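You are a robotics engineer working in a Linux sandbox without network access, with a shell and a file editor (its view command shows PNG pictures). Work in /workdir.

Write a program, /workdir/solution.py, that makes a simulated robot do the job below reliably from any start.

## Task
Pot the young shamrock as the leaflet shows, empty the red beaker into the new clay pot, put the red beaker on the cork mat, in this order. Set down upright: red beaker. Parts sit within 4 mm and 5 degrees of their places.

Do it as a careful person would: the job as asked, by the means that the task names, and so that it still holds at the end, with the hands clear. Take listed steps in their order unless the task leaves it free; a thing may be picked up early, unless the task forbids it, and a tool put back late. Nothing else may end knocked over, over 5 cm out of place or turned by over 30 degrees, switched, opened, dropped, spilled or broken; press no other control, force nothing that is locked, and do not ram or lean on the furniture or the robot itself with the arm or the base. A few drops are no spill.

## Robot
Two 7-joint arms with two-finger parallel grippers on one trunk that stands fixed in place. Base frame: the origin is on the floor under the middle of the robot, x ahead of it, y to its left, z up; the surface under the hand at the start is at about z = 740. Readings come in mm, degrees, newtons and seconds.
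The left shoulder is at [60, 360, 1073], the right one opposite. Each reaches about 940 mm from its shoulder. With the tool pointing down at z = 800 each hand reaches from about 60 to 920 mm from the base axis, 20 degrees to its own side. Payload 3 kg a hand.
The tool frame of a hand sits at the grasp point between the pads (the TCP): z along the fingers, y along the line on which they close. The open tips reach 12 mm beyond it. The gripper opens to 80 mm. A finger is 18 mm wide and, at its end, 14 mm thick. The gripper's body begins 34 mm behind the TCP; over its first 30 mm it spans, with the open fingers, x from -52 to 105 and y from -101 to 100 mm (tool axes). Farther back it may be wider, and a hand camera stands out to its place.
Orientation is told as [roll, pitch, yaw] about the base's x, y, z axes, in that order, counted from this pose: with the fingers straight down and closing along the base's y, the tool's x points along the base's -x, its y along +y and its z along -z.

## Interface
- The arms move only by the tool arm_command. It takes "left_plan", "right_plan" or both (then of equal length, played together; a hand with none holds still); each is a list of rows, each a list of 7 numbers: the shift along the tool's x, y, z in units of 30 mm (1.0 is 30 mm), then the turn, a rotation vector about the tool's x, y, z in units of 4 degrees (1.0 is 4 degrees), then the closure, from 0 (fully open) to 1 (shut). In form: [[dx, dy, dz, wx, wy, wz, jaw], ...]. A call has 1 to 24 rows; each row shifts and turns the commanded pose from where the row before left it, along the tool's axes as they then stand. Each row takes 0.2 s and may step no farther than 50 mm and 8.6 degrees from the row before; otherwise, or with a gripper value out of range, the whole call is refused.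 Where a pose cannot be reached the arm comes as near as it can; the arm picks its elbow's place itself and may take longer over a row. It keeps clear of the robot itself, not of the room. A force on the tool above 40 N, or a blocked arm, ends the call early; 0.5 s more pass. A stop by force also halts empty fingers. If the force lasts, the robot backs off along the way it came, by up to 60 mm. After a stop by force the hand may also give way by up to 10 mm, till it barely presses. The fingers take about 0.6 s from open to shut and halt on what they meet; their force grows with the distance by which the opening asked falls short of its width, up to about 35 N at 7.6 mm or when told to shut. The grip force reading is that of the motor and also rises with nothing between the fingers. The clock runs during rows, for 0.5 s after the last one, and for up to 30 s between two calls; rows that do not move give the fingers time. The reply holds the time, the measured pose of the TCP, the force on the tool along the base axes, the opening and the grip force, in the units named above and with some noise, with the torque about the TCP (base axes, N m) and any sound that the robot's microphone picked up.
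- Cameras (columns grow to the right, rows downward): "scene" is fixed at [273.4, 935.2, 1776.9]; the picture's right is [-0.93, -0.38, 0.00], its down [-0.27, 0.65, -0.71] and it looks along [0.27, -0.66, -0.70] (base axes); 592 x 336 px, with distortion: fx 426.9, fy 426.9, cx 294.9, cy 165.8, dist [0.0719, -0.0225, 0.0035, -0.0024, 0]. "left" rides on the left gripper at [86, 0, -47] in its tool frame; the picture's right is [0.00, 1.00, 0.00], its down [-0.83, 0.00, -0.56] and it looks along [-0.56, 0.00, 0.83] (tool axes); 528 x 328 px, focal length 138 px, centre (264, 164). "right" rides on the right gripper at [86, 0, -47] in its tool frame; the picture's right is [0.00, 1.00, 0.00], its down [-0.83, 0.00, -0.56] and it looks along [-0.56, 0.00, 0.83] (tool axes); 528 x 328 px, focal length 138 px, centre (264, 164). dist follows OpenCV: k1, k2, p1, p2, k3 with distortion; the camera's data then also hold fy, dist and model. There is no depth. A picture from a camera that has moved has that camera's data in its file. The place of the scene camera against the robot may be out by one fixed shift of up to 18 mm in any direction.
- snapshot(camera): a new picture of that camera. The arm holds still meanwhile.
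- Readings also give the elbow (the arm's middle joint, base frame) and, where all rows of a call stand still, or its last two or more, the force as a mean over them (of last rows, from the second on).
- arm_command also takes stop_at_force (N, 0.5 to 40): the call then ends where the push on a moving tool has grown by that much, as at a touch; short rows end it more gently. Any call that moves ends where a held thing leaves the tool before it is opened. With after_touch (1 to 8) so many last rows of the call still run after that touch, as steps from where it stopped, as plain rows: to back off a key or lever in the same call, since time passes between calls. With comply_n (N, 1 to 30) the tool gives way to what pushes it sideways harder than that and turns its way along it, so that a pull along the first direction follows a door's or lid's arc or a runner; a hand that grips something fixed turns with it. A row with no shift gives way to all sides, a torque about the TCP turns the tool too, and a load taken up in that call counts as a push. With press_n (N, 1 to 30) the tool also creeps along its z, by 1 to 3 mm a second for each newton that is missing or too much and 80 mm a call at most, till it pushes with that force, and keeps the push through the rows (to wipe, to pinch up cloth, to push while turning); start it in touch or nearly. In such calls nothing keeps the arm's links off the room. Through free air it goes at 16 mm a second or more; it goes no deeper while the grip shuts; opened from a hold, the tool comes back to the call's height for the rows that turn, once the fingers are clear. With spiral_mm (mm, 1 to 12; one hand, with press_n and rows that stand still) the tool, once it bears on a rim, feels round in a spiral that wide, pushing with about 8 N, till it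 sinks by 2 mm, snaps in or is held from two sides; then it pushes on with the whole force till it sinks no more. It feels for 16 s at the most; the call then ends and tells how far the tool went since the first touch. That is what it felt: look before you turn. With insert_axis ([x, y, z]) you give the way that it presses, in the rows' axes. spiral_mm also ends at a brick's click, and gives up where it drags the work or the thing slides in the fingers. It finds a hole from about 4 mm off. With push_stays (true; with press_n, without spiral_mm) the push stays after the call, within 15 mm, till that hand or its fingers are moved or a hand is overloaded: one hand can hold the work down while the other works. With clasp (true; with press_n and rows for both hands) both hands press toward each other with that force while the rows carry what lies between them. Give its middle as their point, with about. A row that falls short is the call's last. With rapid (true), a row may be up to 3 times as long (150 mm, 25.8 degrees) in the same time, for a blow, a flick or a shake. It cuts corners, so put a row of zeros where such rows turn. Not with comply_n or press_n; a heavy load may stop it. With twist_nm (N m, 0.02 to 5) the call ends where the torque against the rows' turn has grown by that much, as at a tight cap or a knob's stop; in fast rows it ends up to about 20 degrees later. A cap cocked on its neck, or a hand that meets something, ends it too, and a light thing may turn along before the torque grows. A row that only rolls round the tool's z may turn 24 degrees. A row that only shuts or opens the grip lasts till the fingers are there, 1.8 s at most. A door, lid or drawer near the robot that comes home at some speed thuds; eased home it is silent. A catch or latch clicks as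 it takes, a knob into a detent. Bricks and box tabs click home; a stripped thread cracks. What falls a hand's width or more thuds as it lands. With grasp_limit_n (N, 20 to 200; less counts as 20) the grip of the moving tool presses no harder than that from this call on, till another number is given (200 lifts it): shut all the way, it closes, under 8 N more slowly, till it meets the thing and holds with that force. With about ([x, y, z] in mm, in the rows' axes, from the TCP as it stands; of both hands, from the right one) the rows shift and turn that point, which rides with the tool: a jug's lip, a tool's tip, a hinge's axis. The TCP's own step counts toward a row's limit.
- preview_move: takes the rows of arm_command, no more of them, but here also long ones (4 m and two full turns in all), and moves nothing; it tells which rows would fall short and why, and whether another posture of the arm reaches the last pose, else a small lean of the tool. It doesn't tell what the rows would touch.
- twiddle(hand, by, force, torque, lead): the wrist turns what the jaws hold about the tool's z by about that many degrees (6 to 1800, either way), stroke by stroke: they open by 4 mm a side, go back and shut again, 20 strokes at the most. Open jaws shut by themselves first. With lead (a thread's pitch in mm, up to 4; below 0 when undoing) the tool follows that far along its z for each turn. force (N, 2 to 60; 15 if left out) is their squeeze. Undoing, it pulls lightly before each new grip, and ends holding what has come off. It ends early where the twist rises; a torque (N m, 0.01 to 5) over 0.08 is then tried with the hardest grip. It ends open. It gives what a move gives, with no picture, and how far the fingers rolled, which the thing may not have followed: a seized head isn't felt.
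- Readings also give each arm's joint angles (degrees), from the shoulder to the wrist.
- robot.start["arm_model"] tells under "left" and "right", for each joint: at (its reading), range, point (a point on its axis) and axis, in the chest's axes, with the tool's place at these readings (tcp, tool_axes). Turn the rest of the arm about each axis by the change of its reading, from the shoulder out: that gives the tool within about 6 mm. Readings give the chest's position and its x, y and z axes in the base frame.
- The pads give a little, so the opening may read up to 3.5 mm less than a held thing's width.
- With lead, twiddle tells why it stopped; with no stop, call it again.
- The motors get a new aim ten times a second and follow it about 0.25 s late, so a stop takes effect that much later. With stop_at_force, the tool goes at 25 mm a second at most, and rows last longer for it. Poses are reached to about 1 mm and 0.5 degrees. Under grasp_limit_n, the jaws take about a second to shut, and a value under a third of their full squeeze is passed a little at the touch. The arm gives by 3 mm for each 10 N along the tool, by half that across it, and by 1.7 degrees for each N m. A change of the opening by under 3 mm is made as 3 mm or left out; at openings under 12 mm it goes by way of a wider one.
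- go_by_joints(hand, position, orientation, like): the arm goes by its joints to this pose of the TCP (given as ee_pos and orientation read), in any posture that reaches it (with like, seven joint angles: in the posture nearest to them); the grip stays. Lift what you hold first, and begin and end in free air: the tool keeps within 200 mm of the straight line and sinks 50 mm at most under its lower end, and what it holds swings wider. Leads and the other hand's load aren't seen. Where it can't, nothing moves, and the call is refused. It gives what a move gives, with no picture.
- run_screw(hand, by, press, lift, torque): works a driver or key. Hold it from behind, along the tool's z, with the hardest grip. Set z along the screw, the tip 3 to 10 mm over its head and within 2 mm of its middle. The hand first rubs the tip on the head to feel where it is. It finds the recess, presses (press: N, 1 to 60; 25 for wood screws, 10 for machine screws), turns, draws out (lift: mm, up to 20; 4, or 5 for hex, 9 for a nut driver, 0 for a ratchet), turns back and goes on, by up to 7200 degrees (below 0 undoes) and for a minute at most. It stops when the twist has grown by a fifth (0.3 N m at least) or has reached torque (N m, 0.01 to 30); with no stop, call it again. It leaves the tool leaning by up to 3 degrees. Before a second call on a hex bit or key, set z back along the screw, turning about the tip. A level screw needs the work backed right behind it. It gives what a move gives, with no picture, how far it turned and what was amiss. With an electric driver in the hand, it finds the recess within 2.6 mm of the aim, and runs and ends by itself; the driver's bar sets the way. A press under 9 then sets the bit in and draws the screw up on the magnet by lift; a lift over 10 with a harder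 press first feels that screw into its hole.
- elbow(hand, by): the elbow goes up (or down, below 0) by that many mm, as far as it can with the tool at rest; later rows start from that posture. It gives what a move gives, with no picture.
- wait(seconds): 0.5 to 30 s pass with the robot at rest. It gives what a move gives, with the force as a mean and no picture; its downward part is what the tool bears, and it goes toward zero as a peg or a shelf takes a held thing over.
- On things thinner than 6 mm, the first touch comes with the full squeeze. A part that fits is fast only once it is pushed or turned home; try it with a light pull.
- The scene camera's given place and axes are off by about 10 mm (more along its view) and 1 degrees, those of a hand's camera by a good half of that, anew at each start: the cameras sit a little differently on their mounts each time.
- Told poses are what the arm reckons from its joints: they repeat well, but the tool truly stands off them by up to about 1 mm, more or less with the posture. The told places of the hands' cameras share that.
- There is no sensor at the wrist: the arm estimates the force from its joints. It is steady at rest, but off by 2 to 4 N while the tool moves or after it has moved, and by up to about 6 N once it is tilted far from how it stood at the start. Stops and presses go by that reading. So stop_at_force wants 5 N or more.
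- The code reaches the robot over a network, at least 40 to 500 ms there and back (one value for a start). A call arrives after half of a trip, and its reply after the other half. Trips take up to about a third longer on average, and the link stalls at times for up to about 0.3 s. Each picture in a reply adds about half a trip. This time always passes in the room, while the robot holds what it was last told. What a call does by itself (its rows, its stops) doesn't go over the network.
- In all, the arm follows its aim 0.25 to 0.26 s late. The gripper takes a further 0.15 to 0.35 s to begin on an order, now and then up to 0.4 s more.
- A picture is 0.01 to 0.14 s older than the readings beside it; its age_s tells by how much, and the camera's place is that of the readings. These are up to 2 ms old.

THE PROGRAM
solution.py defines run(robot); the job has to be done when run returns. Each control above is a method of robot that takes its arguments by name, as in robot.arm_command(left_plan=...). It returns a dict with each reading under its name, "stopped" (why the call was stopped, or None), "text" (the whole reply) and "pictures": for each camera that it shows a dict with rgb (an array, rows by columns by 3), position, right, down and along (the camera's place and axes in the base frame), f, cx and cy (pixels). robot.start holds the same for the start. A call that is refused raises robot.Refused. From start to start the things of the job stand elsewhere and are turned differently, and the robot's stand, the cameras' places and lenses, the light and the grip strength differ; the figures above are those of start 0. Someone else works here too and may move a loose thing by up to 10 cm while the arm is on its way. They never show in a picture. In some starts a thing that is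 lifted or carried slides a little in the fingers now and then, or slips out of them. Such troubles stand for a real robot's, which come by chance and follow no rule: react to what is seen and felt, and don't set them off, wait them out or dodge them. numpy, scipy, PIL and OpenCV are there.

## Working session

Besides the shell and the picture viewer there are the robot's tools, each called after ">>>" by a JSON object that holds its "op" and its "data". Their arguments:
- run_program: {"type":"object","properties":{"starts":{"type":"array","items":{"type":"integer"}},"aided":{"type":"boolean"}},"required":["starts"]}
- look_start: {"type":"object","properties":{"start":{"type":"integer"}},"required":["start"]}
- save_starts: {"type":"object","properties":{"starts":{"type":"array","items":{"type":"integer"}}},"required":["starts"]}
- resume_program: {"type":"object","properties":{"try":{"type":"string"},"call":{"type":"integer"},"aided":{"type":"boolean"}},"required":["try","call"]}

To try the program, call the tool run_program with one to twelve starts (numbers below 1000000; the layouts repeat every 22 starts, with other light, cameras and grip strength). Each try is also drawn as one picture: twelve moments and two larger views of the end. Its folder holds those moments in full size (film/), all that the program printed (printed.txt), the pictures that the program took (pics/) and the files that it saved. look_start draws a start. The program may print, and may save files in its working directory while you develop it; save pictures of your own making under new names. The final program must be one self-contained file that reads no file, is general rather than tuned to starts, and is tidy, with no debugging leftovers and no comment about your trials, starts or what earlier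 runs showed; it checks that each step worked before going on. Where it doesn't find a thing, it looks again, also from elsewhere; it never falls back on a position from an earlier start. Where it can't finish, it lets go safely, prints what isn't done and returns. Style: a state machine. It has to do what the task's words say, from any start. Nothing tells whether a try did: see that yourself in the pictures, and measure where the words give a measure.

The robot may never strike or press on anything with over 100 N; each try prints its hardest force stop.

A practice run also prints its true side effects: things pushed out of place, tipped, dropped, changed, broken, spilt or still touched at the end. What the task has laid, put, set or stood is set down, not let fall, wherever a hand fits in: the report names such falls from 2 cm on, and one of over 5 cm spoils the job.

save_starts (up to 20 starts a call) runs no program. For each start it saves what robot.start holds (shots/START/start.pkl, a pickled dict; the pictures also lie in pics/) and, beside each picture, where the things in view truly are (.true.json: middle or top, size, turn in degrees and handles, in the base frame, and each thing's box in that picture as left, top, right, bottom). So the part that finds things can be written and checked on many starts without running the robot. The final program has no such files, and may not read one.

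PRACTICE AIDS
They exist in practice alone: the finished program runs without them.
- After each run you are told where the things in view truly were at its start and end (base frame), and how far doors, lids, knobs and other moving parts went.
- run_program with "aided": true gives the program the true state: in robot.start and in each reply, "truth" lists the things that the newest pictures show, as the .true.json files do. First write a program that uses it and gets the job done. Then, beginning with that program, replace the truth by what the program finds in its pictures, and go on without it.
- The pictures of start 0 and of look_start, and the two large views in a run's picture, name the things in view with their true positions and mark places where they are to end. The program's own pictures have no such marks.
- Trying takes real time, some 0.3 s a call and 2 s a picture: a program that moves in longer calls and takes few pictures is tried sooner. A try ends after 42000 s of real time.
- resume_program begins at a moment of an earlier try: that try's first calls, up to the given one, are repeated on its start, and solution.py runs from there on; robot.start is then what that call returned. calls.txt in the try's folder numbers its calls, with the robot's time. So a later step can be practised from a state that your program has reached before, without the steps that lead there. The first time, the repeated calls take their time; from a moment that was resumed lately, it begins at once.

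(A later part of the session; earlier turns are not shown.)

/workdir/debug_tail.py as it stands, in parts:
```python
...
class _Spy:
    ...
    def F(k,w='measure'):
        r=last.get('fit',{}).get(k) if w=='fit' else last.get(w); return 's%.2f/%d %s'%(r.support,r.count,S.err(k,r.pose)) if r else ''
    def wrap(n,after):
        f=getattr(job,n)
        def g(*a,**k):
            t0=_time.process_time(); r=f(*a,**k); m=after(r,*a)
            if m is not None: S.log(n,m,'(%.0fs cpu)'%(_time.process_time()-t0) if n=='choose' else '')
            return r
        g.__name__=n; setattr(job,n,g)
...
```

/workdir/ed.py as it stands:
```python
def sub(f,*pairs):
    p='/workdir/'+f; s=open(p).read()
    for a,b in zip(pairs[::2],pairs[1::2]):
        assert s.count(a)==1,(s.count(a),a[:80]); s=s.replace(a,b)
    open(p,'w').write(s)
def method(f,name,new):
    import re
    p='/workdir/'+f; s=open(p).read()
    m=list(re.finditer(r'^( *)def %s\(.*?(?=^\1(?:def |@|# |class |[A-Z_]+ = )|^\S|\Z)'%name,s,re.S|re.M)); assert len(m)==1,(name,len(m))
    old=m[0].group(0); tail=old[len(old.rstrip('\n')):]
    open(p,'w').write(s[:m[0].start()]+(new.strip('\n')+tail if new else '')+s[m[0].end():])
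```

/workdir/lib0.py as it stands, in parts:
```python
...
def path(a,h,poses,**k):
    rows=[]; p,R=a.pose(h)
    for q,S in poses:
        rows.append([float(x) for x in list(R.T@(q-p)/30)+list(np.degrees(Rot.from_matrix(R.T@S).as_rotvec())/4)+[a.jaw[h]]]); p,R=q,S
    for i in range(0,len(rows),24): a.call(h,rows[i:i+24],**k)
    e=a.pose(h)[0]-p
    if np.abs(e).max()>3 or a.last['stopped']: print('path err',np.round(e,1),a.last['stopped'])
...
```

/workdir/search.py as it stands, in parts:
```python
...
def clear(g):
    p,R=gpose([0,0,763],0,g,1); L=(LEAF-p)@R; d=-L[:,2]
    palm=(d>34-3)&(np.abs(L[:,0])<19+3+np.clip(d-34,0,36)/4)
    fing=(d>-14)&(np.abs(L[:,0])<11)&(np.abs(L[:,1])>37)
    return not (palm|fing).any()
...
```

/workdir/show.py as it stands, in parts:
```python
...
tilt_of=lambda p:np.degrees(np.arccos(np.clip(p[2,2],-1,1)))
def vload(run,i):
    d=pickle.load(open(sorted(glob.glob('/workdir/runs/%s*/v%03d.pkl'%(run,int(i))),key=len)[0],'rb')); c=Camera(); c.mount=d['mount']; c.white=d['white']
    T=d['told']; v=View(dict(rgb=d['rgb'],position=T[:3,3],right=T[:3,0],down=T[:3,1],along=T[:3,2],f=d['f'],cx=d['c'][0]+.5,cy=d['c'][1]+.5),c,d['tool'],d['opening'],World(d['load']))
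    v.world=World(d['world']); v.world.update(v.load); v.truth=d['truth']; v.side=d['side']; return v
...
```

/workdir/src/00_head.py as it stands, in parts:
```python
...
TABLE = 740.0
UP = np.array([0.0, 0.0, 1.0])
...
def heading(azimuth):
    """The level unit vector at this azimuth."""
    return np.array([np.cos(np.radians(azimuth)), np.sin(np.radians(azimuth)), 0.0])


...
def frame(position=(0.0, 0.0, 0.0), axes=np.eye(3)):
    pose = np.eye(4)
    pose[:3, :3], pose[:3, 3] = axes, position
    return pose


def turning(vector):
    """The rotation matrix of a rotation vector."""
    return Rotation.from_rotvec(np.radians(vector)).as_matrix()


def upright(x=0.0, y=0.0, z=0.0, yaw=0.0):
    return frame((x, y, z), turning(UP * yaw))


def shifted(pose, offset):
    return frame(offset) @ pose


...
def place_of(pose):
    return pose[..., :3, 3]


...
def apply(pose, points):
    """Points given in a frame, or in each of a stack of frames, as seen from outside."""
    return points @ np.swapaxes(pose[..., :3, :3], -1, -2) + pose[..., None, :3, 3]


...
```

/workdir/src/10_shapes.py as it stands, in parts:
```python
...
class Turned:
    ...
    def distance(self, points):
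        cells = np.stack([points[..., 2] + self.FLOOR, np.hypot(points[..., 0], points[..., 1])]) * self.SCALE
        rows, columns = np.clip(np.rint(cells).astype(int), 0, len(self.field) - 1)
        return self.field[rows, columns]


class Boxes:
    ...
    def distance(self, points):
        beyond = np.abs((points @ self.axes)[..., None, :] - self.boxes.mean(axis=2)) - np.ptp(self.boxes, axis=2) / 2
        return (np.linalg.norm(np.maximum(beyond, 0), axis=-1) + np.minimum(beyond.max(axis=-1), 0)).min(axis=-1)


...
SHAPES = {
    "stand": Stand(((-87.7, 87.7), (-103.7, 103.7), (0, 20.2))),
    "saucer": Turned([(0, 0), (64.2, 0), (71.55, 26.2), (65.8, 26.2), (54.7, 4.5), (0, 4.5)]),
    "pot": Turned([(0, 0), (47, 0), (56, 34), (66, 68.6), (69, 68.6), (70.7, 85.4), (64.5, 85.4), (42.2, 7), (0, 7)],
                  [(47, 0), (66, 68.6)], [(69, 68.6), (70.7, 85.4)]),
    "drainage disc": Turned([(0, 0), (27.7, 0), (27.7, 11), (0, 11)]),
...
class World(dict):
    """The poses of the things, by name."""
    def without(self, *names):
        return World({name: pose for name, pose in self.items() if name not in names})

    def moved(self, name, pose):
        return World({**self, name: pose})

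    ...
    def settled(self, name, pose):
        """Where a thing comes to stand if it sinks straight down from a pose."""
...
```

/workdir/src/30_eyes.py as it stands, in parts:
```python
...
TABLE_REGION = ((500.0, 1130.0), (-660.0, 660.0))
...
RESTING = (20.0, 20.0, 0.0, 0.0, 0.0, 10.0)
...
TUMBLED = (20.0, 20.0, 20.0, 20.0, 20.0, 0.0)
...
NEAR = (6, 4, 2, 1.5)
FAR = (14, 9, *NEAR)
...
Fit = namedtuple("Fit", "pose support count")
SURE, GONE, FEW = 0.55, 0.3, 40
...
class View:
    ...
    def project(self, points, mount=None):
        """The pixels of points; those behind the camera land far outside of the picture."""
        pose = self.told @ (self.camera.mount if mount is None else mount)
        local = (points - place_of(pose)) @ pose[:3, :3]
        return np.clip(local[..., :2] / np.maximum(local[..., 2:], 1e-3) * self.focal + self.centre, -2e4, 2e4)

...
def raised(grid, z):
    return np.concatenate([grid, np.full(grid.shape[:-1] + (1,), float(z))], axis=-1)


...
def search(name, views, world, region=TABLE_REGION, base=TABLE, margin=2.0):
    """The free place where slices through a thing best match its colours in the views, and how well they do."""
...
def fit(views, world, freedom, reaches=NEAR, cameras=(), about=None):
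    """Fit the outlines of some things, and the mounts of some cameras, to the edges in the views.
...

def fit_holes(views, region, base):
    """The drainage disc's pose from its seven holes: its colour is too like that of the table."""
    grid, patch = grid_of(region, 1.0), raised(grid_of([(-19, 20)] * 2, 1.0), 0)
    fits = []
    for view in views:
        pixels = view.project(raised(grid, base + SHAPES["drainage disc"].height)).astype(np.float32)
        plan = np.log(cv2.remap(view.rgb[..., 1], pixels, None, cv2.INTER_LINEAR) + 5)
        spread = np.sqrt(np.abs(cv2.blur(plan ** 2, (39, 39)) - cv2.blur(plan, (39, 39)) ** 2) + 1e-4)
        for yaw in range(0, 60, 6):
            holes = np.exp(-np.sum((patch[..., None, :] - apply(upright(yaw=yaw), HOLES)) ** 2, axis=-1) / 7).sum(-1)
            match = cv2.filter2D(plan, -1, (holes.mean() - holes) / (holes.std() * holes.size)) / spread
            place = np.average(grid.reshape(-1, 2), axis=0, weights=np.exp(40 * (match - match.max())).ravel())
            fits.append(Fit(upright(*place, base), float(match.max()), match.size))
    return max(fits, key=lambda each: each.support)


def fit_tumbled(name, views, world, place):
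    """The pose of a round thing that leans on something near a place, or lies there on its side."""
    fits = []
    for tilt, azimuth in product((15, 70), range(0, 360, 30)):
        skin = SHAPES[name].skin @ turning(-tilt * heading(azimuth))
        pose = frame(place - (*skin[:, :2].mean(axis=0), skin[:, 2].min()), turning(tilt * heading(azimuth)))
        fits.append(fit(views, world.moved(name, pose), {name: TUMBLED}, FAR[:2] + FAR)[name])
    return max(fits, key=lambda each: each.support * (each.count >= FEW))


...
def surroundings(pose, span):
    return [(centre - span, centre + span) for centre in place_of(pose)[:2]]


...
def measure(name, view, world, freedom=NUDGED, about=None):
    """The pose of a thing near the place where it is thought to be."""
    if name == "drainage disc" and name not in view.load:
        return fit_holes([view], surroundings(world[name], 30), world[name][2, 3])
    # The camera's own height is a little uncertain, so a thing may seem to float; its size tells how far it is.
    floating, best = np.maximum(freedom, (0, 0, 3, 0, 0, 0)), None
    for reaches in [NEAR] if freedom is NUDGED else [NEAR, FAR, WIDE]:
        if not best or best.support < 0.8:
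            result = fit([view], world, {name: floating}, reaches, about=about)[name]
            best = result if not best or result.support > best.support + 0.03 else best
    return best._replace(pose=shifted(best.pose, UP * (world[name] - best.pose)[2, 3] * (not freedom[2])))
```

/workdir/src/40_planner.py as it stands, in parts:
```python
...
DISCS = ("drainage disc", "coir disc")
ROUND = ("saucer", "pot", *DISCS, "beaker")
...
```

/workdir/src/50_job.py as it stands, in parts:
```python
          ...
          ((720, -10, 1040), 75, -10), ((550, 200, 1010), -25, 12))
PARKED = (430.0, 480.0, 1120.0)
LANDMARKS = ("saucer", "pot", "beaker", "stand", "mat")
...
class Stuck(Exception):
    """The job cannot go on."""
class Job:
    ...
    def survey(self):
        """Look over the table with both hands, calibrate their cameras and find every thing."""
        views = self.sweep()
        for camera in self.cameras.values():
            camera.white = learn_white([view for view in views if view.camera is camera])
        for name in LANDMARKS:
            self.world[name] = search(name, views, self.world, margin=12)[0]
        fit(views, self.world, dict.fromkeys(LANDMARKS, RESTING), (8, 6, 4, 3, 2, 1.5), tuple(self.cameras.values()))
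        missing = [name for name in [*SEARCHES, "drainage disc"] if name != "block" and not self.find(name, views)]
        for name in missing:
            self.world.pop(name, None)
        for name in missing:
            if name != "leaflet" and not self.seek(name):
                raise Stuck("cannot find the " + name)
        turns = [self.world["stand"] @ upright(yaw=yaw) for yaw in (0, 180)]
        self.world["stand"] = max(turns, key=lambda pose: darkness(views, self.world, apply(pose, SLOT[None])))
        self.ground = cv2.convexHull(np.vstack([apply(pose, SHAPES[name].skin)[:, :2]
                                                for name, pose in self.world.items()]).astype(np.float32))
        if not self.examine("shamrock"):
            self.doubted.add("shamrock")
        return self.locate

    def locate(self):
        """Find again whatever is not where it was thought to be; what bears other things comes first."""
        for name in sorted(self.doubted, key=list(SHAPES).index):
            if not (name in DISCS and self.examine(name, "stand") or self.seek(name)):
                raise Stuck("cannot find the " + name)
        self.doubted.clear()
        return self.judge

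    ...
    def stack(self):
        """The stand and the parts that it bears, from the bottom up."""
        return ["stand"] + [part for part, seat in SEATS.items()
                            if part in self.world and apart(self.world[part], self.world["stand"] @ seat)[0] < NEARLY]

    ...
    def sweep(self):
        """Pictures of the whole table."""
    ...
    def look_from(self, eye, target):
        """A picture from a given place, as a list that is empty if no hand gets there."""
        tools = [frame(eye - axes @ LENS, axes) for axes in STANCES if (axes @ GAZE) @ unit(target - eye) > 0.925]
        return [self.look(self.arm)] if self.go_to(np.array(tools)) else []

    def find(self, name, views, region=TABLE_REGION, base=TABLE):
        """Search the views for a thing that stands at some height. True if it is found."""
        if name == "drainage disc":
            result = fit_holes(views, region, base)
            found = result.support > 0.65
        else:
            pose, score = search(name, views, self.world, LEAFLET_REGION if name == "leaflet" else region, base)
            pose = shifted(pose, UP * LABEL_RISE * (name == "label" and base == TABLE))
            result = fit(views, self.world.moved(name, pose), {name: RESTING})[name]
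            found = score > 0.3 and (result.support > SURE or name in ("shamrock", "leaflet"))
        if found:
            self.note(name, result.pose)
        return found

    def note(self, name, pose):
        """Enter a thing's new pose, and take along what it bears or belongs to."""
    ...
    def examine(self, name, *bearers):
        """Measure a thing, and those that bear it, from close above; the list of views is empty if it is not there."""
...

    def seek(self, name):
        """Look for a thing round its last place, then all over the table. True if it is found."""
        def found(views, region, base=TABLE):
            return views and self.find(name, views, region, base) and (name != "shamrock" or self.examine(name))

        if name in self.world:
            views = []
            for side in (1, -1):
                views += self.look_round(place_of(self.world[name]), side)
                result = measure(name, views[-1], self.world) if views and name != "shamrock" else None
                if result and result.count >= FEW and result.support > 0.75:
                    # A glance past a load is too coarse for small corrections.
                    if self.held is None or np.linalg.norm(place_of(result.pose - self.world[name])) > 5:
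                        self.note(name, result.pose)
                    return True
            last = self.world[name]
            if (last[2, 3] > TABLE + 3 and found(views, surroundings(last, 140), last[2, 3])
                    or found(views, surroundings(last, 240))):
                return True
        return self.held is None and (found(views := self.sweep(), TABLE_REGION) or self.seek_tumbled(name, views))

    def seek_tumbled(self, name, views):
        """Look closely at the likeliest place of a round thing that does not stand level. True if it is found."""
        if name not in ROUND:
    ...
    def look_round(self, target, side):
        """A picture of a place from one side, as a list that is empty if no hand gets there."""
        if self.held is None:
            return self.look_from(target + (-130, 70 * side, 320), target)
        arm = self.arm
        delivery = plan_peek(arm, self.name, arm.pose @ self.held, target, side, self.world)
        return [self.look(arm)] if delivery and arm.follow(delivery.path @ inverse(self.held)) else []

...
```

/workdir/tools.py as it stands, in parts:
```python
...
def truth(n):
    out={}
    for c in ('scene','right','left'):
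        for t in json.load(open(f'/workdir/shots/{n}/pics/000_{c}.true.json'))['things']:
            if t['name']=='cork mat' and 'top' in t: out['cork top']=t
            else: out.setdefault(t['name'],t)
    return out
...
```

```bash
cd /workdir && cat src/00_head.py src/10_shapes.py
```

```text
"""Pot the young shamrock as the leaflet shows, pour the soil in, and put the beaker on the cork mat.

The leaflet's order is: saucer into the stand, pot, drainage disc, coir disc, shamrock, and the label into its slot.

The job is a state machine (class Job). It rests on a model of the things on the table (World), on pictures of the
hand cameras that keep this model up to date (View), on functions that plan grips and paths in it, and on the two
arms (Arm). Lengths are in mm and angles in degrees, joint angles in radians. A pose is a 4 x 4 matrix in the base
frame; the pose of a thing is that of the middle of its foot.
"""
from collections import Counter, namedtuple
from itertools import product

import cv2
import numpy as np
from scipy.ndimage import map_coordinates, maximum_filter1d
from scipy.spatial.transform import Rotation

# ---------------------------------------------------------------------------------------------------- geometry

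TABLE = 740.0
UP = np.array([0.0, 0.0, 1.0])
POINTING_DOWN = np.diag([-1.0, 1.0, -1.0])


def heading(azimuth):
    """The level unit vector at this azimuth."""
    return np.array([np.cos(np.radians(azimuth)), np.sin(np.radians(azimuth)), 0.0])


def bearing(vector):
    """The azimuth of a vector."""
    return np.degrees(np.arctan2(vector[1], vector[0]))


def wrapped(angle):
    return (angle + 180.0) % 360.0 - 180.0


def frame(position=(0.0, 0.0, 0.0), axes=np.eye(3)):
    pose = np.eye(4)
    pose[:3, :3], pose[:3, 3] = axes, position
    return pose


def turning(vector):
    """The rotation matrix of a rotation vector."""
    return Rotation.from_rotvec(np.radians(vector)).as_matrix()


def upright(x=0.0, y=0.0, z=0.0, yaw=0.0):
    return frame((x, y, z), turning(UP * yaw))


def shifted(pose, offset):
    return frame(offset) @ pose


def backed(pose, distance):
    """A tool pose, drawn back along the fingers."""
    return pose @ frame((0.0, 0.0, -distance))


def inverse(pose):
    return np.linalg.inv(pose)


def place_of(pose):
    return pose[..., :3, 3]


def yaw_of(pose):
    return bearing(pose[:3, 0])


def apply(pose, points):
    """Points given in a frame, or in each of a stack of frames, as seen from outside."""
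    return points @ np.swapaxes(pose[..., :3, :3], -1, -2) + pose[..., None, :3, 3]


def turn_between(first, second):
    """The rotation vector that leads from one pose to another, in the axes of the first."""
    return np.degrees(Rotation.from_matrix(first[:3, :3].T @ second[:3, :3]).as_rotvec())


def apart(first, second):
    """The distance and the angle between two poses."""
    return np.linalg.norm(place_of(first) - place_of(second)), np.linalg.norm(turn_between(first, second))


def blend(first, second, share):
    return frame(place_of(first) + share * (place_of(second) - place_of(first)),
                 first[:3, :3] @ turning(share * turn_between(first, second)))


def leaning(azimuth, lean, camera_up=False):
    """Tool axes with the fingers leaning from straight down toward an azimuth; the jaws close level."""
    ahead, angle = heading(azimuth), np.radians(lean)
    along = np.sin(angle) * ahead - np.cos(angle) * UP
    camera = (np.cos(angle) * ahead + np.sin(angle) * UP) * (1 if camera_up else -1)
    return np.column_stack([camera, np.cross(along, camera), along])


def unit(vectors):
    return vectors / np.maximum(np.linalg.norm(vectors, axis=-1, keepdims=True), 1e-9)


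# ------------------------------------------------------------------------------------------------------ things

def ring(radius, z, count=64):
    angles = np.linspace(0, 2 * np.pi, count, endpoint=False)
    return np.column_stack([radius * np.cos(angles), radius * np.sin(angles), np.full(count, float(z))])


def corners(box):
    """The corners of a box that is given by its spans along x, y and z."""
    return np.array(list(product(*box)), float)


def lattice(box, spacing):
    """Points all over the faces of a box."""
    points = np.array(list(product(*(np.linspace(a, b, int(np.ceil(abs(b - a) / spacing)) + 1) for a, b in box))))
    return points[np.isclose(points[:, :, None], np.array(box)).any(axis=(1, 2))]


class Turned:
    """A round solid, given by its half section (radius, z); each hull lists the circles of a convex part of it."""
    SCALE, SIZE, FLOOR = 2, 400, 200

    def __init__(self, section, *hulls):
        section = np.array(section, float)
        solid = np.zeros((self.SIZE * self.SCALE,) * 2, np.uint8)
        cv2.fillPoly(solid, [np.rint((section + (0, self.FLOOR)) * self.SCALE).astype(np.int32)], 1)
        outside, inside = (cv2.distanceTransform(m, cv2.DIST_L2, cv2.DIST_MASK_PRECISE) for m in (1 - solid, solid))
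        self.field = (outside - inside) / self.SCALE
        self.hulls = [np.vstack([ring(*circle) for circle in hull]) for hull in hulls or [section]]
        self.skin = np.vstack([ring(r, z, int(r / 2) + 1) for r, z in section])
        self.radius, self.height = section.max(axis=0)

    def distance(self, points):
        cells = np.stack([points[..., 2] + self.FLOOR, np.hypot(points[..., 0], points[..., 1])]) * self.SCALE
        rows, columns = np.clip(np.rint(cells).astype(int), 0, len(self.field) - 1)
        return self.field[rows, columns]


class Boxes:
    """A solid made of boxes, which may all lean by one angle about x."""

    def __init__(self, *boxes, lean=0.0):
        self.boxes, self.axes = np.array(boxes, float), turning((lean, 0.0, 0.0))
        self.hulls = [lattice(box, 14) @ self.axes.T for box in boxes]
        self.skin = np.vstack(self.hulls)
        self.radius, self.height = np.hypot(*self.skin.T[:2]).max(), self.skin[:, 2].max()

    def distance(self, points):
        beyond = np.abs((points @ self.axes)[..., None, :] - self.boxes.mean(axis=2)) - np.ptp(self.boxes, axis=2) / 2
        return (np.linalg.norm(np.maximum(beyond, 0), axis=-1) + np.minimum(beyond.max(axis=-1), 0)).min(axis=-1)


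class Stand(Boxes):
    """A box with a round recess."""

    def distance(self, points):
        recess = np.maximum(np.linalg.norm((points - RECESS)[..., :2], axis=-1) - 67.5, 6 - points[..., 2])
        return np.maximum(super().distance(points), -recess)


SHAPES = {
    "stand": Stand(((-87.7, 87.7), (-103.7, 103.7), (0, 20.2))),
    "saucer": Turned([(0, 0), (64.2, 0), (71.55, 26.2), (65.8, 26.2), (54.7, 4.5), (0, 4.5)]),
    "pot": Turned([(0, 0), (47, 0), (56, 34), (66, 68.6), (69, 68.6), (70.7, 85.4), (64.5, 85.4), (42.2, 7), (0, 7)],
                  [(47, 0), (66, 68.6)], [(69, 68.6), (70.7, 85.4)]),
    "drainage disc": Turned([(0, 0), (27.7, 0), (27.7, 11), (0, 11)]),
    "coir disc": Turned([(0, 0), (27.7, 0), (27.7, 12), (0, 12)]),
    "shamrock": Turned([(0, 0), (22, 0), (27.5, 46), (48, 62), (48, 80), (42, 90), (29, 110), (16, 121), (0, 128)],
                       [(22.4, 0), (24.1, 5), (26.3, 18), (27.2, 32), (27.2, 40), (24.7, 46)]),
    "label": Boxes(((-27.7, 27.7), (-2, 2), (14, 43.4)), ((-7, 7), (-2, 2), (0, 14))),
    "block": Boxes(((-34, 34), (-25, 25), (0, 21))),
    "beaker": Turned([(0, 0), (25.8, 0), (26.7, 35), (27.6, 70), (28.5, 105), (29.4, 139.7), (27, 139.7), (23, 4),
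                      (0, 4)]),
    "mat": Boxes(((-54.8, 54.8), (-54.8, 54.8), (0, 5))),
    "leaflet": Boxes(((-210, 210), (0, 4), (0, 297)), lean=-27.0),
}

# The places of the parts in the stand's frame, and how far the label's foot is above that of its block.
SLOT = np.array([0.0, -87.5, 21.0])
RECESS = np.array([0.0, 16.0, 0.0])
SEATS = {name: frame(RECESS + UP * height) for name, height in
         {"saucer": 6.0, "pot": 11.5, "drainage disc": 19.0, "coir disc": 31.0, "shamrock": 44.0}.items()}
SEATS["label"] = frame(SLOT - UP * 14)
LABEL_RISE = 7.0

# The gripper in its tool frame: housing, connector, camera and the camera's stalk.
PALM = [((-20, 20), (-100, 100), (-60, -34)), ((-28, 28), (-102, 102), (-155, -60)),
        ((-52, -28), (-16, 16), (-80, -44)), ((72, 114), (-16, 16), (-82, -50)), ((28, 72), (-5, 5), (-98, -72))]
PALM_POINTS = np.vstack([lattice(box, 11 if box[2][1] > -55 else 22) for box in PALM])
LENS, GAZE = np.array([86.0, 0.0, -47.0]), np.array([-0.5633, 0.0, 0.8262])


def fingers(opening):
    """The boxes of both fingers in the tool frame."""
    sections = ((9, 14, (0, 12)), (10, 17, (-8, 0)), (10.5, 22, (-17, -8)), (10.5, 25, (-34, -17)))
    return [((-width, width), sorted((side * opening / 2, side * (opening / 2 + thickness))), span)
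            for side in (1, -1) for width, thickness, span in sections]


def gripper_points(opening):
    return np.vstack([PALM_POINTS] + [lattice(box, 9) for box in fingers(opening)])


class World(dict):
    """The poses of the things, by name."""

    def without(self, *names):
        return World({name: pose for name, pose in self.items() if name not in names})

    def moved(self, name, pose):
        return World({**self, name: pose})

    def distance(self, points, limit=60.0, table=True):
        """How far the points are from the nearest thing or the table, up to a limit."""
        flat = points.reshape(-1, 3)
        nearest = np.minimum(flat[:, 2] - TABLE, limit) if table else np.full(len(flat), limit)
        for name, pose in self.items():
            shape = SHAPES[name]
            offset, span = flat - place_of(pose), shape.radius + limit + shape.height * np.hypot(*pose[:2, 2])
            near = (offset[:, 0] ** 2 + offset[:, 1] ** 2 < span ** 2) & (offset[:, 2] < shape.height + span)
            nearest[near] = np.minimum(nearest[near], shape.distance(offset[near] @ pose[:3, :3]))
        return nearest.reshape(points.shape[:-1])

    def clearance(self, poses, points, limit=25.0, table=True):
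        """For each pose, the gap that is left round the points that ride with it."""
        return np.concatenate([self.distance(apply(poses[k:k + 200], points), limit, table).min(axis=1)
                               for k in range(0, len(poses), 200)])

    def settled(self, name, pose):
        """Where a thing comes to stand if it sinks straight down from a pose."""
        heights = np.append(np.arange(pose[2, 3] + 3, TABLE, -0.5), TABLE)
        sunk = np.array([upright(*place_of(pose)[:2], z, yaw_of(pose)) for z in heights])
        foot = SHAPES[name].skin[SHAPES[name].skin[:, 2] < 1] / 2
        blocked = self.without(name).clearance(sunk, foot, table=False) < 0
        return sunk[np.append(blocked[1:], True).argmax()]
```

```bash
cd /workdir && cat /tmp/x_slip.py; cat /tmp/sb.sh; cat /tmp/tb.py; cat show.py | head -60; cat debug_tail.py
```

```text
import random as _rd
WHO=("saucer","pot","drainage disc","coir disc","shamrock"); LAST="label"; TIMES=4
def HOOK(job,S):
    rng=_rd.Random(int(abs(S.start.get('left_ee_pos',[1])[0]*1000))); left=Counter({k:TIMES for k in WHO}); st={'at':None}
    for arm in job.arms:
        def mk(arm):
            cmd=arm.command
            def command(rows,**o):
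                k=job.name
                if job.held is None or arm.closure!=1 or not left[k] or job.asides is not None or not job.delivery or job.delivery.goal.shape[0]>1 or len(rows)<6 or not st.get('on'): return cmd(rows,**o)
                if st['at'] is None:
                    P=place_of(np.concatenate([[arm.pose@job.held],job.delivery.path,job.delivery.goal])); L=np.linalg.norm(np.diff(P,axis=0),axis=1).sum(); st['at']=rng.uniform(.3,.95)*L; st['L']=L; st['f']=st['at']/L
                for i,r in enumerate(rows):
                    st['at']-=30*np.linalg.norm(r[:3])
                    if st['at']<0:
                        w=1-(arm.opening+14)/80; rows=[list(x) for x in rows[:i+2]]
                        for x in rows[max(0,i-2):]: x[6]=w
                        cmd(rows); cmd([[0.]*6+[w]]*3); arm.slipped=True; arm.readings['stopped']='slip'; left[k]-=1; job.tries.clear(); job.alarms.clear(); st['at']=None
                        S.wait(seconds=2.); t=S.T[k]; S.log('SLIP',k,'f%.2f'%st['f'],'from z%.0f'%(arm.pose@job.held)[2,3],'went %.0f'%np.linalg.norm((t['centre']-place_of(arm.pose@job.held))[:2]),t['centre'],S.miss(k)); return
                return cmd(rows,**o)
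            arm.command=command
        mk(arm)
    ca=job.carry
    def carry():
        job.delivery=None; st['on']=True; return ca()
    carry.__name__='carry'; job.carry=carry
    ch=job.choose
    def choose():
        st['on']=False; st['at']=None
        if job.todo[0]==LAST: job.todo=[]; return None
        try: return ch()
        except Stuck as e: return skip(e)
    choose.__name__='choose'; job.choose=choose
    def skip(e):
        S.log('FAIL',job.todo[0],e,S.T[job.todo[0]]['centre'],S.miss(job.todo[0]))
        if job.todo[0] not in DISCS: raise e
        k=job.todo.pop(0); job.world[k]=job.world['stand']@SEATS[k]; job.doubted.clear(); return job.choose
    lo=job.locate
    def locate():
        try: return lo()
        except Stuck as e: return skip(e)
    locate.__name__='locate'; job.locate=locate
AFTER=False
for d in /workdir/runs/$1_start*; do echo "== ${d##*/}"; grep -hE "SLIP|FAIL|left the tool|passed its|TUMBLED|DUMPED|NUDGE|PRESS|END|Error" $d/log.txt | sed -E 's/TRUEMISS //g; s/ tilt0//g; s/^ *[0-9.]+ #//; s/\.0//g; s/seek_tumbled //; s/ disc//; s/ from z[0-9]+//; s/ \[[0-9, -]+\] \(/ (/; s/STOP arm_command stopped in row//; s/way .*//; s/choose == //; s/ \(0s cpu\)//' | cut -c1-${2:-100}; done
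import sys,time; sys.path.insert(0,'/workdir')
from show import *
def go(r,k,sw,cl):
    S=[vload(r,str(i)) for i in sw]; C=[vload(r,str(i)) for i in cl]; w=S[-1].world; t=S[-1].truth[k]
    p,sc=search(k,S,World()) if k[0]!='d' else fit_holes(S,TABLE_REGION,TABLE)[:2]; t0=time.time(); f=fit_tumbled(k,C,w,place_of(p))
    print(r,k,'blob',np.round(place_of(p)-t['centre'])[:2],'%.2f'%sc,'s%.2f/%d'%f[1:],np.round(apply(f.pose,UP[None]*SHAPES[k].height/2)[0]-t['centre'],1),'tilt %.0f/%d'%(np.degrees(np.arccos(f.pose[2,2])),t['tilt']),'%.0fs'%(time.time()-t0))
if __name__=='__main__':
    go('126_start356','pot',range(30,40),(28,29)); go('125_start345','pot',range(30,40),(30,32,34))
# show.py run  v1:name[,name] v2:... -> tmp/a.png
import sys,glob,pickle; sys.path.insert(0,'/workdir')
for m in sorted(glob.glob('/workdir/src/*.py')): exec(open(m).read())
from tools import up,save,sheet
tilt_of=lambda p:np.degrees(np.arccos(np.clip(p[2,2],-1,1)))
def vload(run,i):
    d=pickle.load(open(sorted(glob.glob('/workdir/runs/%s*/v%03d.pkl'%(run,int(i))),key=len)[0],'rb')); c=Camera(); c.mount=d['mount']; c.white=d['white']
    T=d['told']; v=View(dict(rgb=d['rgb'],position=T[:3,3],right=T[:3,0],down=T[:3,1],along=T[:3,2],f=d['f'],cx=d['c'][0]+.5,cy=d['c'][1]+.5),c,d['tool'],d['opening'],World(d['load']))
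    v.world=World(d['world']); v.world.update(v.load); v.truth=d['truth']; v.side=d['side']; return v
def overlay(v,W,names,k=2,crop=None):
    im=up(np.clip((v.rgb/255)**.75*255,0,255).astype(np.uint8),k).copy(); allu=[]
    for n in names:
        X,u,N=v.outline(n,W[n],W if n not in v.load else v.load); s,ok=v.edges(n,u,N,1.5); allu.append(v.project(apply(W[n],SHAPES[n].skin)))
        for p,o,t in zip(u,ok,s): cv2.circle(im,tuple(np.rint((p+.5)*k-.5).astype(int).tolist()),0 if k<3 else 1,(0,255,0) if o and abs(t)<.9 else (255,0,255),-1)
    if crop and allu:
        c=np.clip(np.median(allu[0],axis=0),crop,(528-crop,328-crop)).astype(int); im=im[(c[1]-crop)*k:(c[1]+crop)*k,(c[0]-crop)*k:(c[0]+crop)*k]
    return np.ascontiguousarray(im[::-1,::-1])
ALIAS={k[:4]:k for k in SHAPES}
if __name__=='__main__':
    ims=[]; k=1; crop=None; cols=3
    for a in sys.argv[1:]:
        if a.startswith('k='): k=int(a[2:])
        elif a.startswith('crop='): crop=int(a[5:])
        elif a.startswith('cols='): cols=int(a[5:])
        elif '_' in a: run=a
        else:
            i,_,n=a.partition(':'); v=vload(run,i); ims.append(overlay(v,v.world,[ALIAS[x] for x in n.split(',') if x],k,crop))
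    save('/workdir/tmp/a.png',sheet(ims,min(cols,len(ims))))


import pickle as _pk, traceback as _tb, time as _time
def tilt_of(pose): return np.degrees(np.arccos(np.clip(pose[2, 2], -1.0, 1.0)))
_NAMES={'wooden pot stand':'stand','yellow name label':'label','glazed saucer':'saucer','new clay pot':'pot','drainage disc':'drainage disc','coir disc':'coir disc','young shamrock':'shamrock','red beaker':'beaker','cork mat':'mat','little label block':'block','leaflet':'leaflet'}
class _Spy:
    def __init__(s,r):
        s.r=r; s.start=r.start; s.Refused=r.Refused; s.T={}; s.U={}; s.t=0; s.job=None; s.f=open('log.txt','w'); s.n=0; s.views=0; s.take(r.start,'start',{})
    def log(s,*a): print('%5.1f #%d'%(s.t,s.n),*a,file=s.f,flush=True)
    def take(s,rep,what,kw):
        s.t=rep.get('time_s',s.t); j=s.job
        if rep.get('stopped'): s.log('   STOP',what,str(rep['stopped'])[:90])
        txt=rep.get('text','')
        for line in txt.split('\n'):
            if any(w in line.lower() for w in ('sound','heard','short','spiral','felt')): s.log('   TEXT',line[:5],line[line.find('can:')+4:][:110] if 'can:' in line else line[:160],np.round(rep.get(j.arm.side+'_joint angles',0)) if j and j.arm else '')
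        for t in rep.get('truth') or []:
            k=_NAMES.get(t['name'])
            if 'tuft' in t['name']: s.U[t['name'][:3]]=t
            if not k or 'centre' not in t: continue
            o=s.T.get(k); s.T[k]=t
            if o and j and not (j.name==k and j.arm and j.arm.closure==1):
                d=np.subtract(t['centre'],o['centre'])
                if np.linalg.norm(d[:2])>2.5: s.log('   MOVED',k,o['centre'],d,'yaw',t['yaw']-o['yaw'],'tilt',t['tilt'],what,'tcp',np.round(place_of(j.arm.pose)-o['centre']) if j.arm else '', '->',np.round(np.subtract(rep.get(j.arm.side+'_ee_pos',(0,0,0)),o['centre'])) if j.arm else '')
    def __getattr__(s,n):
        f=getattr(s.r,n)
        def g(**k):
            s.n+=1
            try: rep=f(**k)
            except s.Refused as e: s.log('   REFUSED',n,str(e)[:150]); raise
            s.take(rep,n,k); return rep
        return g
    def err(s,k,P):
        t=s.T.get(k)
        if not t or P is None: return '?'
        h={'shamrock':23,'leaflet':0}.get(k,SHAPES[k].height/2); d=apply(P,UP[None]*h)[0]-t['centre']
        per={'stand':360,'mat':90,'label':360,'shamrock':360}.get(k)
        return 'e(%.1f,%.1f,%.1f'%tuple(d)+(' y%.0f'%((yaw_of(P)-t['yaw']+per/2)%per-per/2) if per else '')+(' t%.0f/%d'%(tilt_of(P),t['tilt']) if t['tilt'] or tilt_of(P)>.5 else '')+')'
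    def miss(s,k):
        if k not in s.T or 'stand' not in s.T: return ''
        b=s.T['mat' if k=='beaker' else 'stand']; t=s.T[k]; P=upright(*b['centre'][:2],740,b['yaw'])@SEATS.get(k,np.eye(4))
        return 'TRUEMISS (%.1f,%.1f) z%d tilt%d'%(*((t['centre']-place_of(P))@P[:3,:3])[:2],t['foot_top_z'][0],t['tilt'])
def run(robot):
    S=_Spy(robot); job=S.job=Job(S); G=globals(); last={}
    def wrapf(n):
        f=G[n]
        def g(*a,**k):
            r=f(*a,**k); last[n]=r; return r
        G[n]=g
    for n in ('fit','fit_foliage','search','measure','fit_holes','fit_brim','fit_tumbled'): wrapf(n)
    def F(k,w='measure'):
        r=last.get('fit',{}).get(k) if w=='fit' else last.get(w); return 's%.2f/%d %s'%(r.support,r.count,S.err(k,r.pose)) if r else ''
    def wrap(n,after):
        f=getattr(job,n)
        def g(*a,**k):
            t0=_time.process_time(); r=f(*a,**k); m=after(r,*a)
            if m is not None: S.log(n,m,'(%.0fs cpu)'%(_time.process_time()-t0) if n=='choose' else '')
            return r
        g.__name__=n; setattr(job,n,g)
    def looked(v,arm):
        S.views+=1
        if SAVE: _pk.dump(dict(rgb=v.rgb.astype(np.uint8),told=v.told,f=v.focal,c=v.centre,tool=v.tool,opening=v.opening,joints=arm.joints,load=dict(v.load),mount=v.camera.mount,white=v.camera.white,side=arm.side,world=dict(job.world),truth=dict(S.T)),open('v%03d.pkl'%S.views,'wb'))
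    wrap('look',looked)
    nm=lambda r:getattr(r,'__name__',r)
    wrap('survey',lambda r:' '.join(k[:4]+S.err(k,p) for k,p in job.world.items() if k!='leaflet')+' mounts %s'%[np.round(place_of(c.mount),1).tolist() for c in job.cameras.values()])
    wrap('choose',lambda r:'== %s: PRESS'%job.todo[0] if nm(r)=='press' else r and '== %s: %s %s grip%d cost%.0f %s'%(job.todo[0],job.name,job.arm.side,[np.allclose(g.tool,job.transfer.grip) for g in HANDLING[job.name].grips].index(True),job.transfer.cost,'' if job.asides is None else 'ASIDE %s'%np.round(place_of(job.asides[0,0]))))
    wrap('dump',lambda r:'DUMPED -> %s %s'%(nm(r),[(S.T[k]['centre'],S.T[k]['tilt']) for k in DISCS]+[np.round(place_of(job.delivery.goal[0]))]))
    wrap('seek_tumbled',lambda r,k,v:'v%d TUMBLED %s %s %s'%(S.views,k,bool(r),F(k,'fit_tumbled')))
    for n in ('approach','carry','divert','pour','recover'): wrap(n,lambda r:'-> '+nm(r) if nm(r) in('recover','divert','choose') else None)
    def slid():
        t=S.T.get(job.name); n=inverse(job.transfer.grip); h={'shamrock':23}.get(job.name,SHAPES[job.name].height/2)
        return np.round(apply(inverse(job.arm.pose),np.array([t['centre']]))[0]-apply(n,UP[None]*h)[0],1) if t else ''
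    wrap('grasp',lambda r:'open %.1f -> %s intool %s'%(job.arm.opening,nm(r),slid()))
    wrap('set_down',lambda r:'-> %s goal z%.0f %s'%(nm(r),job.delivery.goal[0,2,3],S.miss(job.name)))
    jd=job.judge
    def judge():
        k=job.todo[0]
        if k!='soil' and job.miss()<20:
            B=job.world['stand']; S.log('SEEN',k,'%.1f'%job.miss(),'seen (%.1f,%.1f)'%tuple((place_of(job.world[k]-B@SEATS[k])@B[:3,:3])[:2]) if k in SEATS else '',S.miss(k),'yaw %.0f'%yaw_of(B))
        return jd()
    job.judge=judge
    wrap('confirm',lambda r,k,v:'v%d %s %s %s'%(S.views,k,r,F(k))) 
    wrap('weigh_up',lambda r,v:'v%d %s o%.1f prior%s %s'%(S.views,r,v.opening,S.err(job.name,v.load[job.name]),F(job.name,'fit_brim' if job.name=='beaker' else 'measure')))
    wrap('examine',lambda r,k,*a:'v%d %s %s '%(S.views,k,bool(r))+('%.2f %s'%(last['fit_foliage'].support,S.err(k,last['fit_foliage'].pose)) if k=='shamrock' and 'fit_foliage' in last else F(k)))
    wrap('find',lambda r,k,*a:None if r and job.ground is None else 'v%d %s %s %.2f %s'%(S.views,k,r,last.get('search',(0,0))[1],F(k,'fit_holes' if k[0]=='d' else 'fit')))
    wrap('seek',lambda r,k:'v%d %s %s %s'%(S.views,k,bool(r),S.err(k,job.world.get(k))))
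    wrap('watch',lambda r,v:'v%d doubted %s'%(S.views,job.doubted) if job.doubted else None)
    ffs=job.feel_for_slot
    def feel(tool):
        n=S.n; r=ffs(tool); S.log('DABS',(S.n-n+1)//3,None if r is None else np.round(place_of(r-tool)@job.delivery.goal[0,:3,:3],1)[:2],'tilt',S.T['label']['tilt']); return r
    job.feel_for_slot=feel
    wrap('travel',lambda r,*a:None if r else 'FAILED')
    pour=job.pour
    def poured():
        G_=pourings(job.world); k_=np.abs(G_-job.delivery.goal)[:,:,:2].sum(axis=(1,2,3)).argmin(); R=apply(job.delivery.goal[-1],ring(29,140)); az=bearing(R[R[:,2].argmin()]-place_of(job.world['pot'])); S.log('POUR',POURS[k_],'az %.0f plant-rel %.0f'%(az,(az-S.T['shamrock']['yaw'])%360),S.err('pot',job.world['pot']),S.err('beaker',job.arm.pose@job.held),S.miss('shamrock')); r=pour(); S.log('POURED',S.miss('shamrock'),S.miss('coir disc'),S.miss('pot')); return r
    job.pour=poured
    nud=job.nudge
    def nudged():
        k=job.todo[0]; a=S.miss(k); g=job.delivery.goal; w=job.miss(); r=nud(); S.log('NUDGE',k,a,'>',S.miss(k),'way %.1f az %.0f'%(w+1,bearing(place_of(g[1]-g[0]))-S.T['stand']['yaw']),nm(r),S.miss('pot')); return r
    job.nudge=nudged
    rel=job.release
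    def release():
        k=job.name
        if not job.holding() or not job.delivery: return rel()
        cen=lambda:np.array(S.T[k]['centre'],float)
        g=place_of(job.delivery.goal[0])+UP*{'shamrock':23}.get(k,SHAPES[k].height/2); a=cen(); t=S.T[k]['tilt']; o=job.arm.opening; P=job.arm.pose; rel(); b=cen()
        y=unit((job.delivery.goal[0] if k in DISCS else P)[:3,1]*(1,1,0))*(-1 if k in DISCS else 1); ax=np.column_stack([np.cross(UP,y),y,UP])
        S.log('REL',k[:4],'g%d'%[np.allclose(x.tool,job.transfer.grip) for x in HANDLING[k].grips].index(True),'o%.1f t%d'%(o,t),*np.round((a-g)@ax,1),'>',*np.round((b-g)@ax,1))
    job.release=release
    HOOK(job,S)
    try: job.run()
    except Exception: S.log(_tb.format_exc()); print(_tb.format_exc()[-300:])
    if not job.todo and AFTER:
        pot=place_of(job.world['pot'])
        for d in ((0,0,290),(-110,-90,250),(-110,90,250)): job.look_from(pot+d,pot+UP*40)
        job.park(job.arm)
    S.log('END todo',job.todo,job.flaws,' '.join(k[:4]+' '+S.miss(k)[9:] for k in list(SEATS)+['beaker']))
SAVE=AFTER=True
def HOOK(job,S): pass
```

```bash
cd /workdir && grep -n "ROUND\|DISCS =" src/*.py | head; cat > /tmp/tb2.py <<'E'
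import sys,time; sys.path.insert(0,'/workdir')
from show import *
def rep(tag,k,f,t): print('  ',tag,'s%.2f/%d'%f[1:],np.round(apply(f.pose,UP[None]*SHAPES[k].height/2)[0]-t['centre'],1),'tilt %.0f/%d'%(tilt_of(f.pose),t['tilt']))
for r,k,cl in (('128_start356','drainage disc',(141,142)),('128_start360','saucer',(16,17)),('128_start362','drainage disc',(115,116))):
    C=[vload(r,str(i)) for i in cl]; w=C[-1].world; t=C[-1].truth[k]; print(r,k,t['centre'],t['foot_top_z'],np.round(place_of(w[k])))
    for base in (740,760):
        if k[0]=='d':
            for v in C: rep('holes %d'%base,k,fit_holes([v],surroundings(w[k],140),base),t)
            p=fit_holes(C,surroundings(w[k],140),base).pose
        else: p=search(k,C,w,surroundings(w[k],140),base)[0]
        rep('rest',k,fit(C,w.moved(k,p),{k:RESTING})[k],t)
        rep('free',k,fit(C,w.moved(k,p),{k:TUMBLED},FAR)[k],t)
    t0=time.time(); rep('tumb',k,fit_tumbled(k,C,w,place_of(p)*(1,1,0)+UP*740),t); print(time.time()-t0)
E
python3 /tmp/tb2.py; python3 show.py cols=3 k=1 128_start356 141: 142: 128_start362 115: 116: 128_start360 16: 17:
```

```text
src/40_planner.py:56:DISCS = ("drainage disc", "coir disc")
src/40_planner.py:57:ROUND = ("saucer", "pot", *DISCS, "beaker")
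src/40_planner.py:89:    return spins(pose, 6 if name in DISCS else 15) if name in ROUND else pose[None]
src/40_planner.py:94:    return (spins(pose) if name in ROUND + ("shamrock",) else pose[None])[:, None]
src/40_planner.py:309:                any_turn = other in ROUND or other != name
src/50_job.py:374:        if name in ROUND and name in self.world:
src/50_job.py:445:        if name not in ROUND:
128_start356 drainage disc [662.0, 173.0, 746.0] [740.0, 752.0] [689.  59. 759.]
   holes 740 s0.91/78400 [ 0.7  1.2 -0.5] tilt 0/180
   holes 740 s0.91/78400 [ 0.5  1.1 -0.5] tilt 0/180
   rest s0.85/103 [ 0.   0.9 -0.5] tilt 0/180
   free s0.85/103 [ 0.3  1.2 -1.4] tilt 1/180
   holes 760 s0.82/78400 [-5.5 -1.7 19.5] tilt 0/180
   holes 760 s0.82/78400 [-5.7 -9.9 19.5] tilt 0/180
   rest s0.68/109 [-3.7 -3.6 19.5] tilt 0/180
   free s0.88/103 [-0.7  0.3  4.4] tilt 9/180
   tumb s0.92/102 [-0.7  0.8  4.8] tilt 14/180
0.9633464813232422
128_start360 saucer [732.0, 86.0, 760.0] [738.0, 783.0] [708.  21. 760.]
   rest s0.50/229 [ 0.5  2.8 -6.9] tilt 0/6
   free s0.98/237 [ 1.1  1.  -0.8] tilt 7/6
   rest s0.74/243 [-5.5 -1.6 13.1] tilt 0/6
   free s0.99/237 [ 0.8  0.8 -0. ] tilt 6/6
   tumb s1.00/237 [ 0.9  0.8 -0.1] tilt 7/6
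1.4605522155761719
128_start362 drainage disc [715.0, 6.0, 762.0] [736.0, 788.0] [760. -38. 837.]
   holes 740 s0.75/78400 [  0.9   1.6 -16.5] tilt 0/39
   holes 740 s0.29/78400 [  63.7 -115.2  -16.5] tilt 0/39
   rest s0.73/52 [  1.7  -3.1 -16.5] tilt 0/39
   free s0.73/52 [  1.8  -3.  -16.8] tilt 1/39
   holes 760 s0.63/78400 [-3.3  2.7  3.5] tilt 0/39
   holes 760 s0.29/78400 [  58.4 -119.     3.5] tilt 0/39
   rest s0.63/92 [-1.3 -2.9  3.5] tilt 0/39
   free s0.68/77 [-0.7 -2.5 -1.4] tilt 1/39
   tumb s0.88/60 [  0.9  -3.3 -11.6] tilt 16/39
0.8296761512756348
```

View /workdir/tmp/a.png

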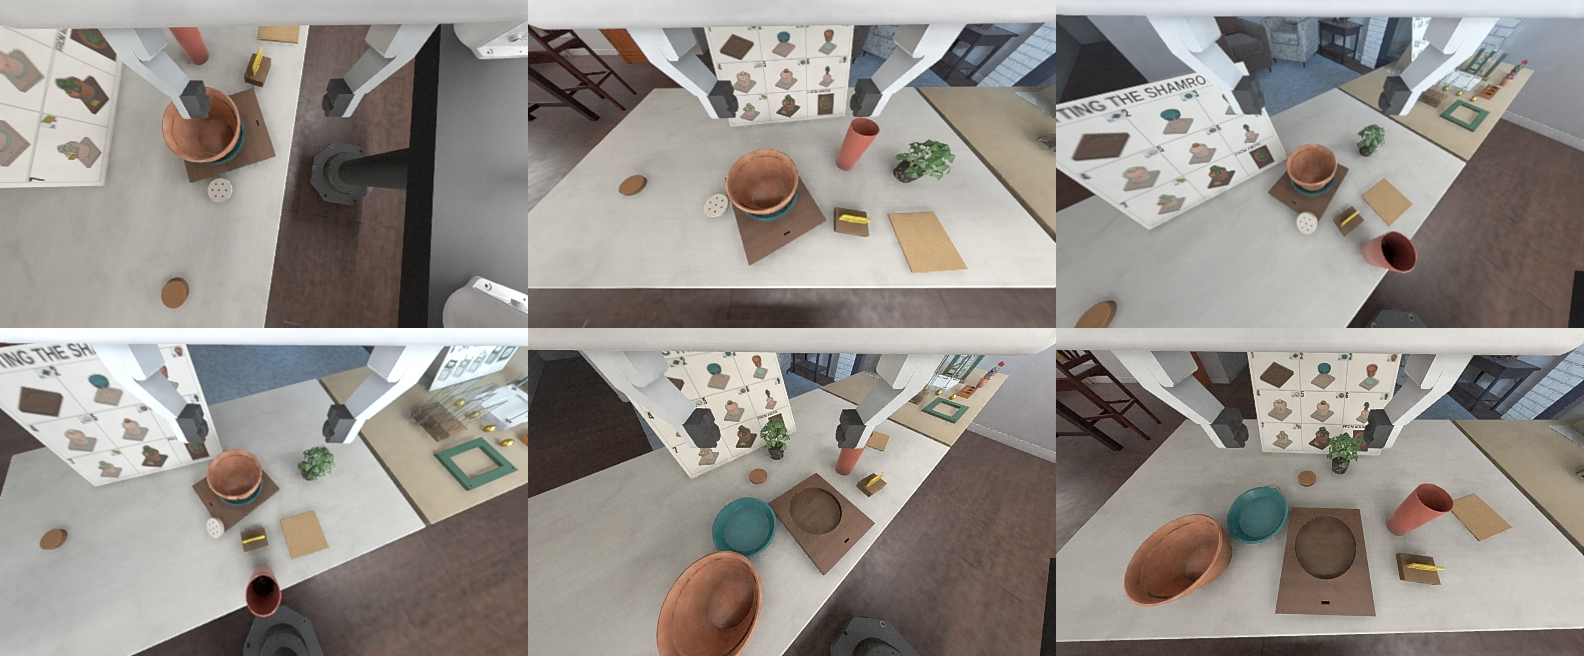

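```bash
cd /workdir && rm -rf tmp/bak128 && cp -r src tmp/bak128 && cat > /tmp/e1.py <<'E'
import sys; sys.path.insert(0,'/workdir')
from ed import *
sub('src/30_eyes.py',
'''def fit_holes(views, region, base):
    """The drainage disc's pose from its seven holes: its colour is too like that of the table."""
''','''def fit_holes(views, region, ground):
    """The drainage disc's pose in a region of a plane, from its seven holes: its colour is too like the table's."""
''',
'''view.project(raised(grid, base + SHAPES["drainage disc"].height)).astype''','''view.project(apply(ground, raised(grid, SHAPES["drainage disc"].height))).astype''',
'''Fit(upright(*place, base), float(match.max()), match.size)''','''Fit(ground @ upright(*place), float(match.max()), match.size)''',
'''fit_holes([view], surroundings(world[name], 30), world[name][2, 3])''','''fit_holes([view], [(-30, 30)] * 2, world[name])''',
'''def fit_tumbled(name, views, world, place):
    """The pose of a round thing that leans on something near a place, or lies there on its side."""
    fits = []
    for tilt, azimuth in product((15, 70), range(0, 360, 30)):
        skin = SHAPES[name].skin @ turning(-tilt * heading(azimuth))
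        pose = frame(place - (*skin[:, :2].mean(axis=0), skin[:, 2].min()), turning(tilt * heading(azimuth)))
        fits.append(fit(views, world.moved(name, pose), {name: TUMBLED}, FAR[:2] + FAR)[name])
    return max(fits, key=lambda each: each.support * (each.count >= FEW))
''','''def fit_fallen(name, views, world, place):
    """The pose of a round thing that stands level near a place on the table, leans on something or lies on its side."""
    def fitted(pose, freedom, reaches):
        result = fit(views, world.moved(name, pose), {name: freedom}, reaches)[name]
        possible = world.distance(apply(result.pose, SHAPES[name].skin)).min() > -5
        return result._replace(support=result.support * (possible and result.count >= FEW))

    starts = [world.settled(name, frame(place + UP * height)) for height in (0, 60)]
    for tilt, azimuth in product((20, 65), range(0, 360, 30)):
        skin = SHAPES[name].skin @ turning(-tilt * heading(azimuth))
        starts.append(frame(place - (*skin[:, :2].mean(axis=0), skin[:, 2].min()), turning(tilt * heading(azimuth))))
    tumbled = max((fitted(pose, TUMBLED, FAR[:2] + FAR) for pose in starts), key=lambda each: each.support)
    level = fitted(world.settled(name, shifted(tumbled.pose, UP * 5)), RESTING, NEAR)
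    return level if level.support > tumbled.support - 0.1 else tumbled
''')
sub('src/50_job.py',
'''            if not (name in DISCS and self.examine(name, "stand") or self.seek(name)):
                raise Stuck("cannot find the " + name)
''','''            potted = name in DISCS and name in self.stack()
            if not (potted and self.examine(name, "stand") or self.seek(name)):
                raise Stuck("cannot find the " + name)
''',
'''            result = fit_holes(views, region, base)
''','''            result = fit_holes(views, region, frame(UP * base))
''')
method('src/50_job.py','seek','''    def seek(self, name):
        """Look for a thing round its last place, then all over the table. True if it is found."""
        def found(views, region, base=TABLE):
            if name in ROUND:
                return self.inspect(name, views, region)
            return self.find(name, views, region, base) and (name != "shamrock" or self.examine(name))

        if name in self.world:
            views, last = [], self.world[name]
            for side in (1, -1):
                views += self.look_round(place_of(last), side)
                familiar = views and name != "shamrock" and (name not in ROUND or name in self.stack())
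                result = familiar and measure(name, views[-1], self.world)
                if result and result.count >= FEW and result.support > 0.75:
                    # A glance past a load is too coarse for small corrections.
                    if self.held is None or np.linalg.norm(place_of(result.pose - last)) > 5:
                        self.note(name, result.pose)
                    return True
            if views and (last[2, 3] > TABLE + 3 and found(views, surroundings(last, 140), last[2, 3])
                          or found(views, surroundings(last, 240))):
                return True
        return self.held is None and found(self.sweep(), TABLE_REGION)
''')
method('src/50_job.py','seek_tumbled','''    def inspect(self, name, views, region):
        """Look closely, from three sides, at the likeliest place of a round thing. True if it is there."""
        place = place_of(fit_holes(views, region, frame(UP * TABLE)).pose if name == "drainage disc"
                         else search(name, views, World(), region)[0])
        views = [view for eye in CLOSE_UPS for view in self.look_from(place + eye + UP * SHAPES[name].height, place)]
        result = views and fit_fallen(name, views, self.world.without(name, *self.doubted), place)
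        if result and result.support > 0.65:
            self.note(name, result.pose)
        return result and result.support > 0.65
''')
sub('src/50_job.py','''PARKED = (''','''CLOSE_UPS = ((-50, 110, 180), (0, 0, 200), (-50, -110, 180))
PARKED = (''',
'''                raise Stuck("cannot find the " + name)
        self.doubted.clear()
''','''                raise Stuck("cannot find the " + name)
            self.doubted.discard(name)
        self.doubted.clear()
''')
sub('debug_tail.py',"'fit_brim','fit_tumbled')","'fit_brim','fit_fallen')",
"""wrap('seek_tumbled',lambda r,k,v:'v%d TUMBLED %s %s %s'%(S.views,k,bool(r),F(k,'fit_tumbled')))""","""wrap('inspect',lambda r,k,*a:'v%d INSPECT %s %s %s'%(S.views,k,bool(r),F(k,'fit_fallen')))""")
E
python3 /tmp/e1.py; grep -n "bearers\[0\]" src/50_job.py; sed -i 's/TUMBLED|/INSPECT|/; s/seek_tumbled /inspect /' /tmp/sb.sh; ./build.sh debug /tmp/x_slip.py; python3 -c "import solution"; awk 'length>120' src/*.py
```

```text
185:                if not self.seek(bearers[0]):
186:                    self.doubted.add(bearers[0])
1965 solution.py
```

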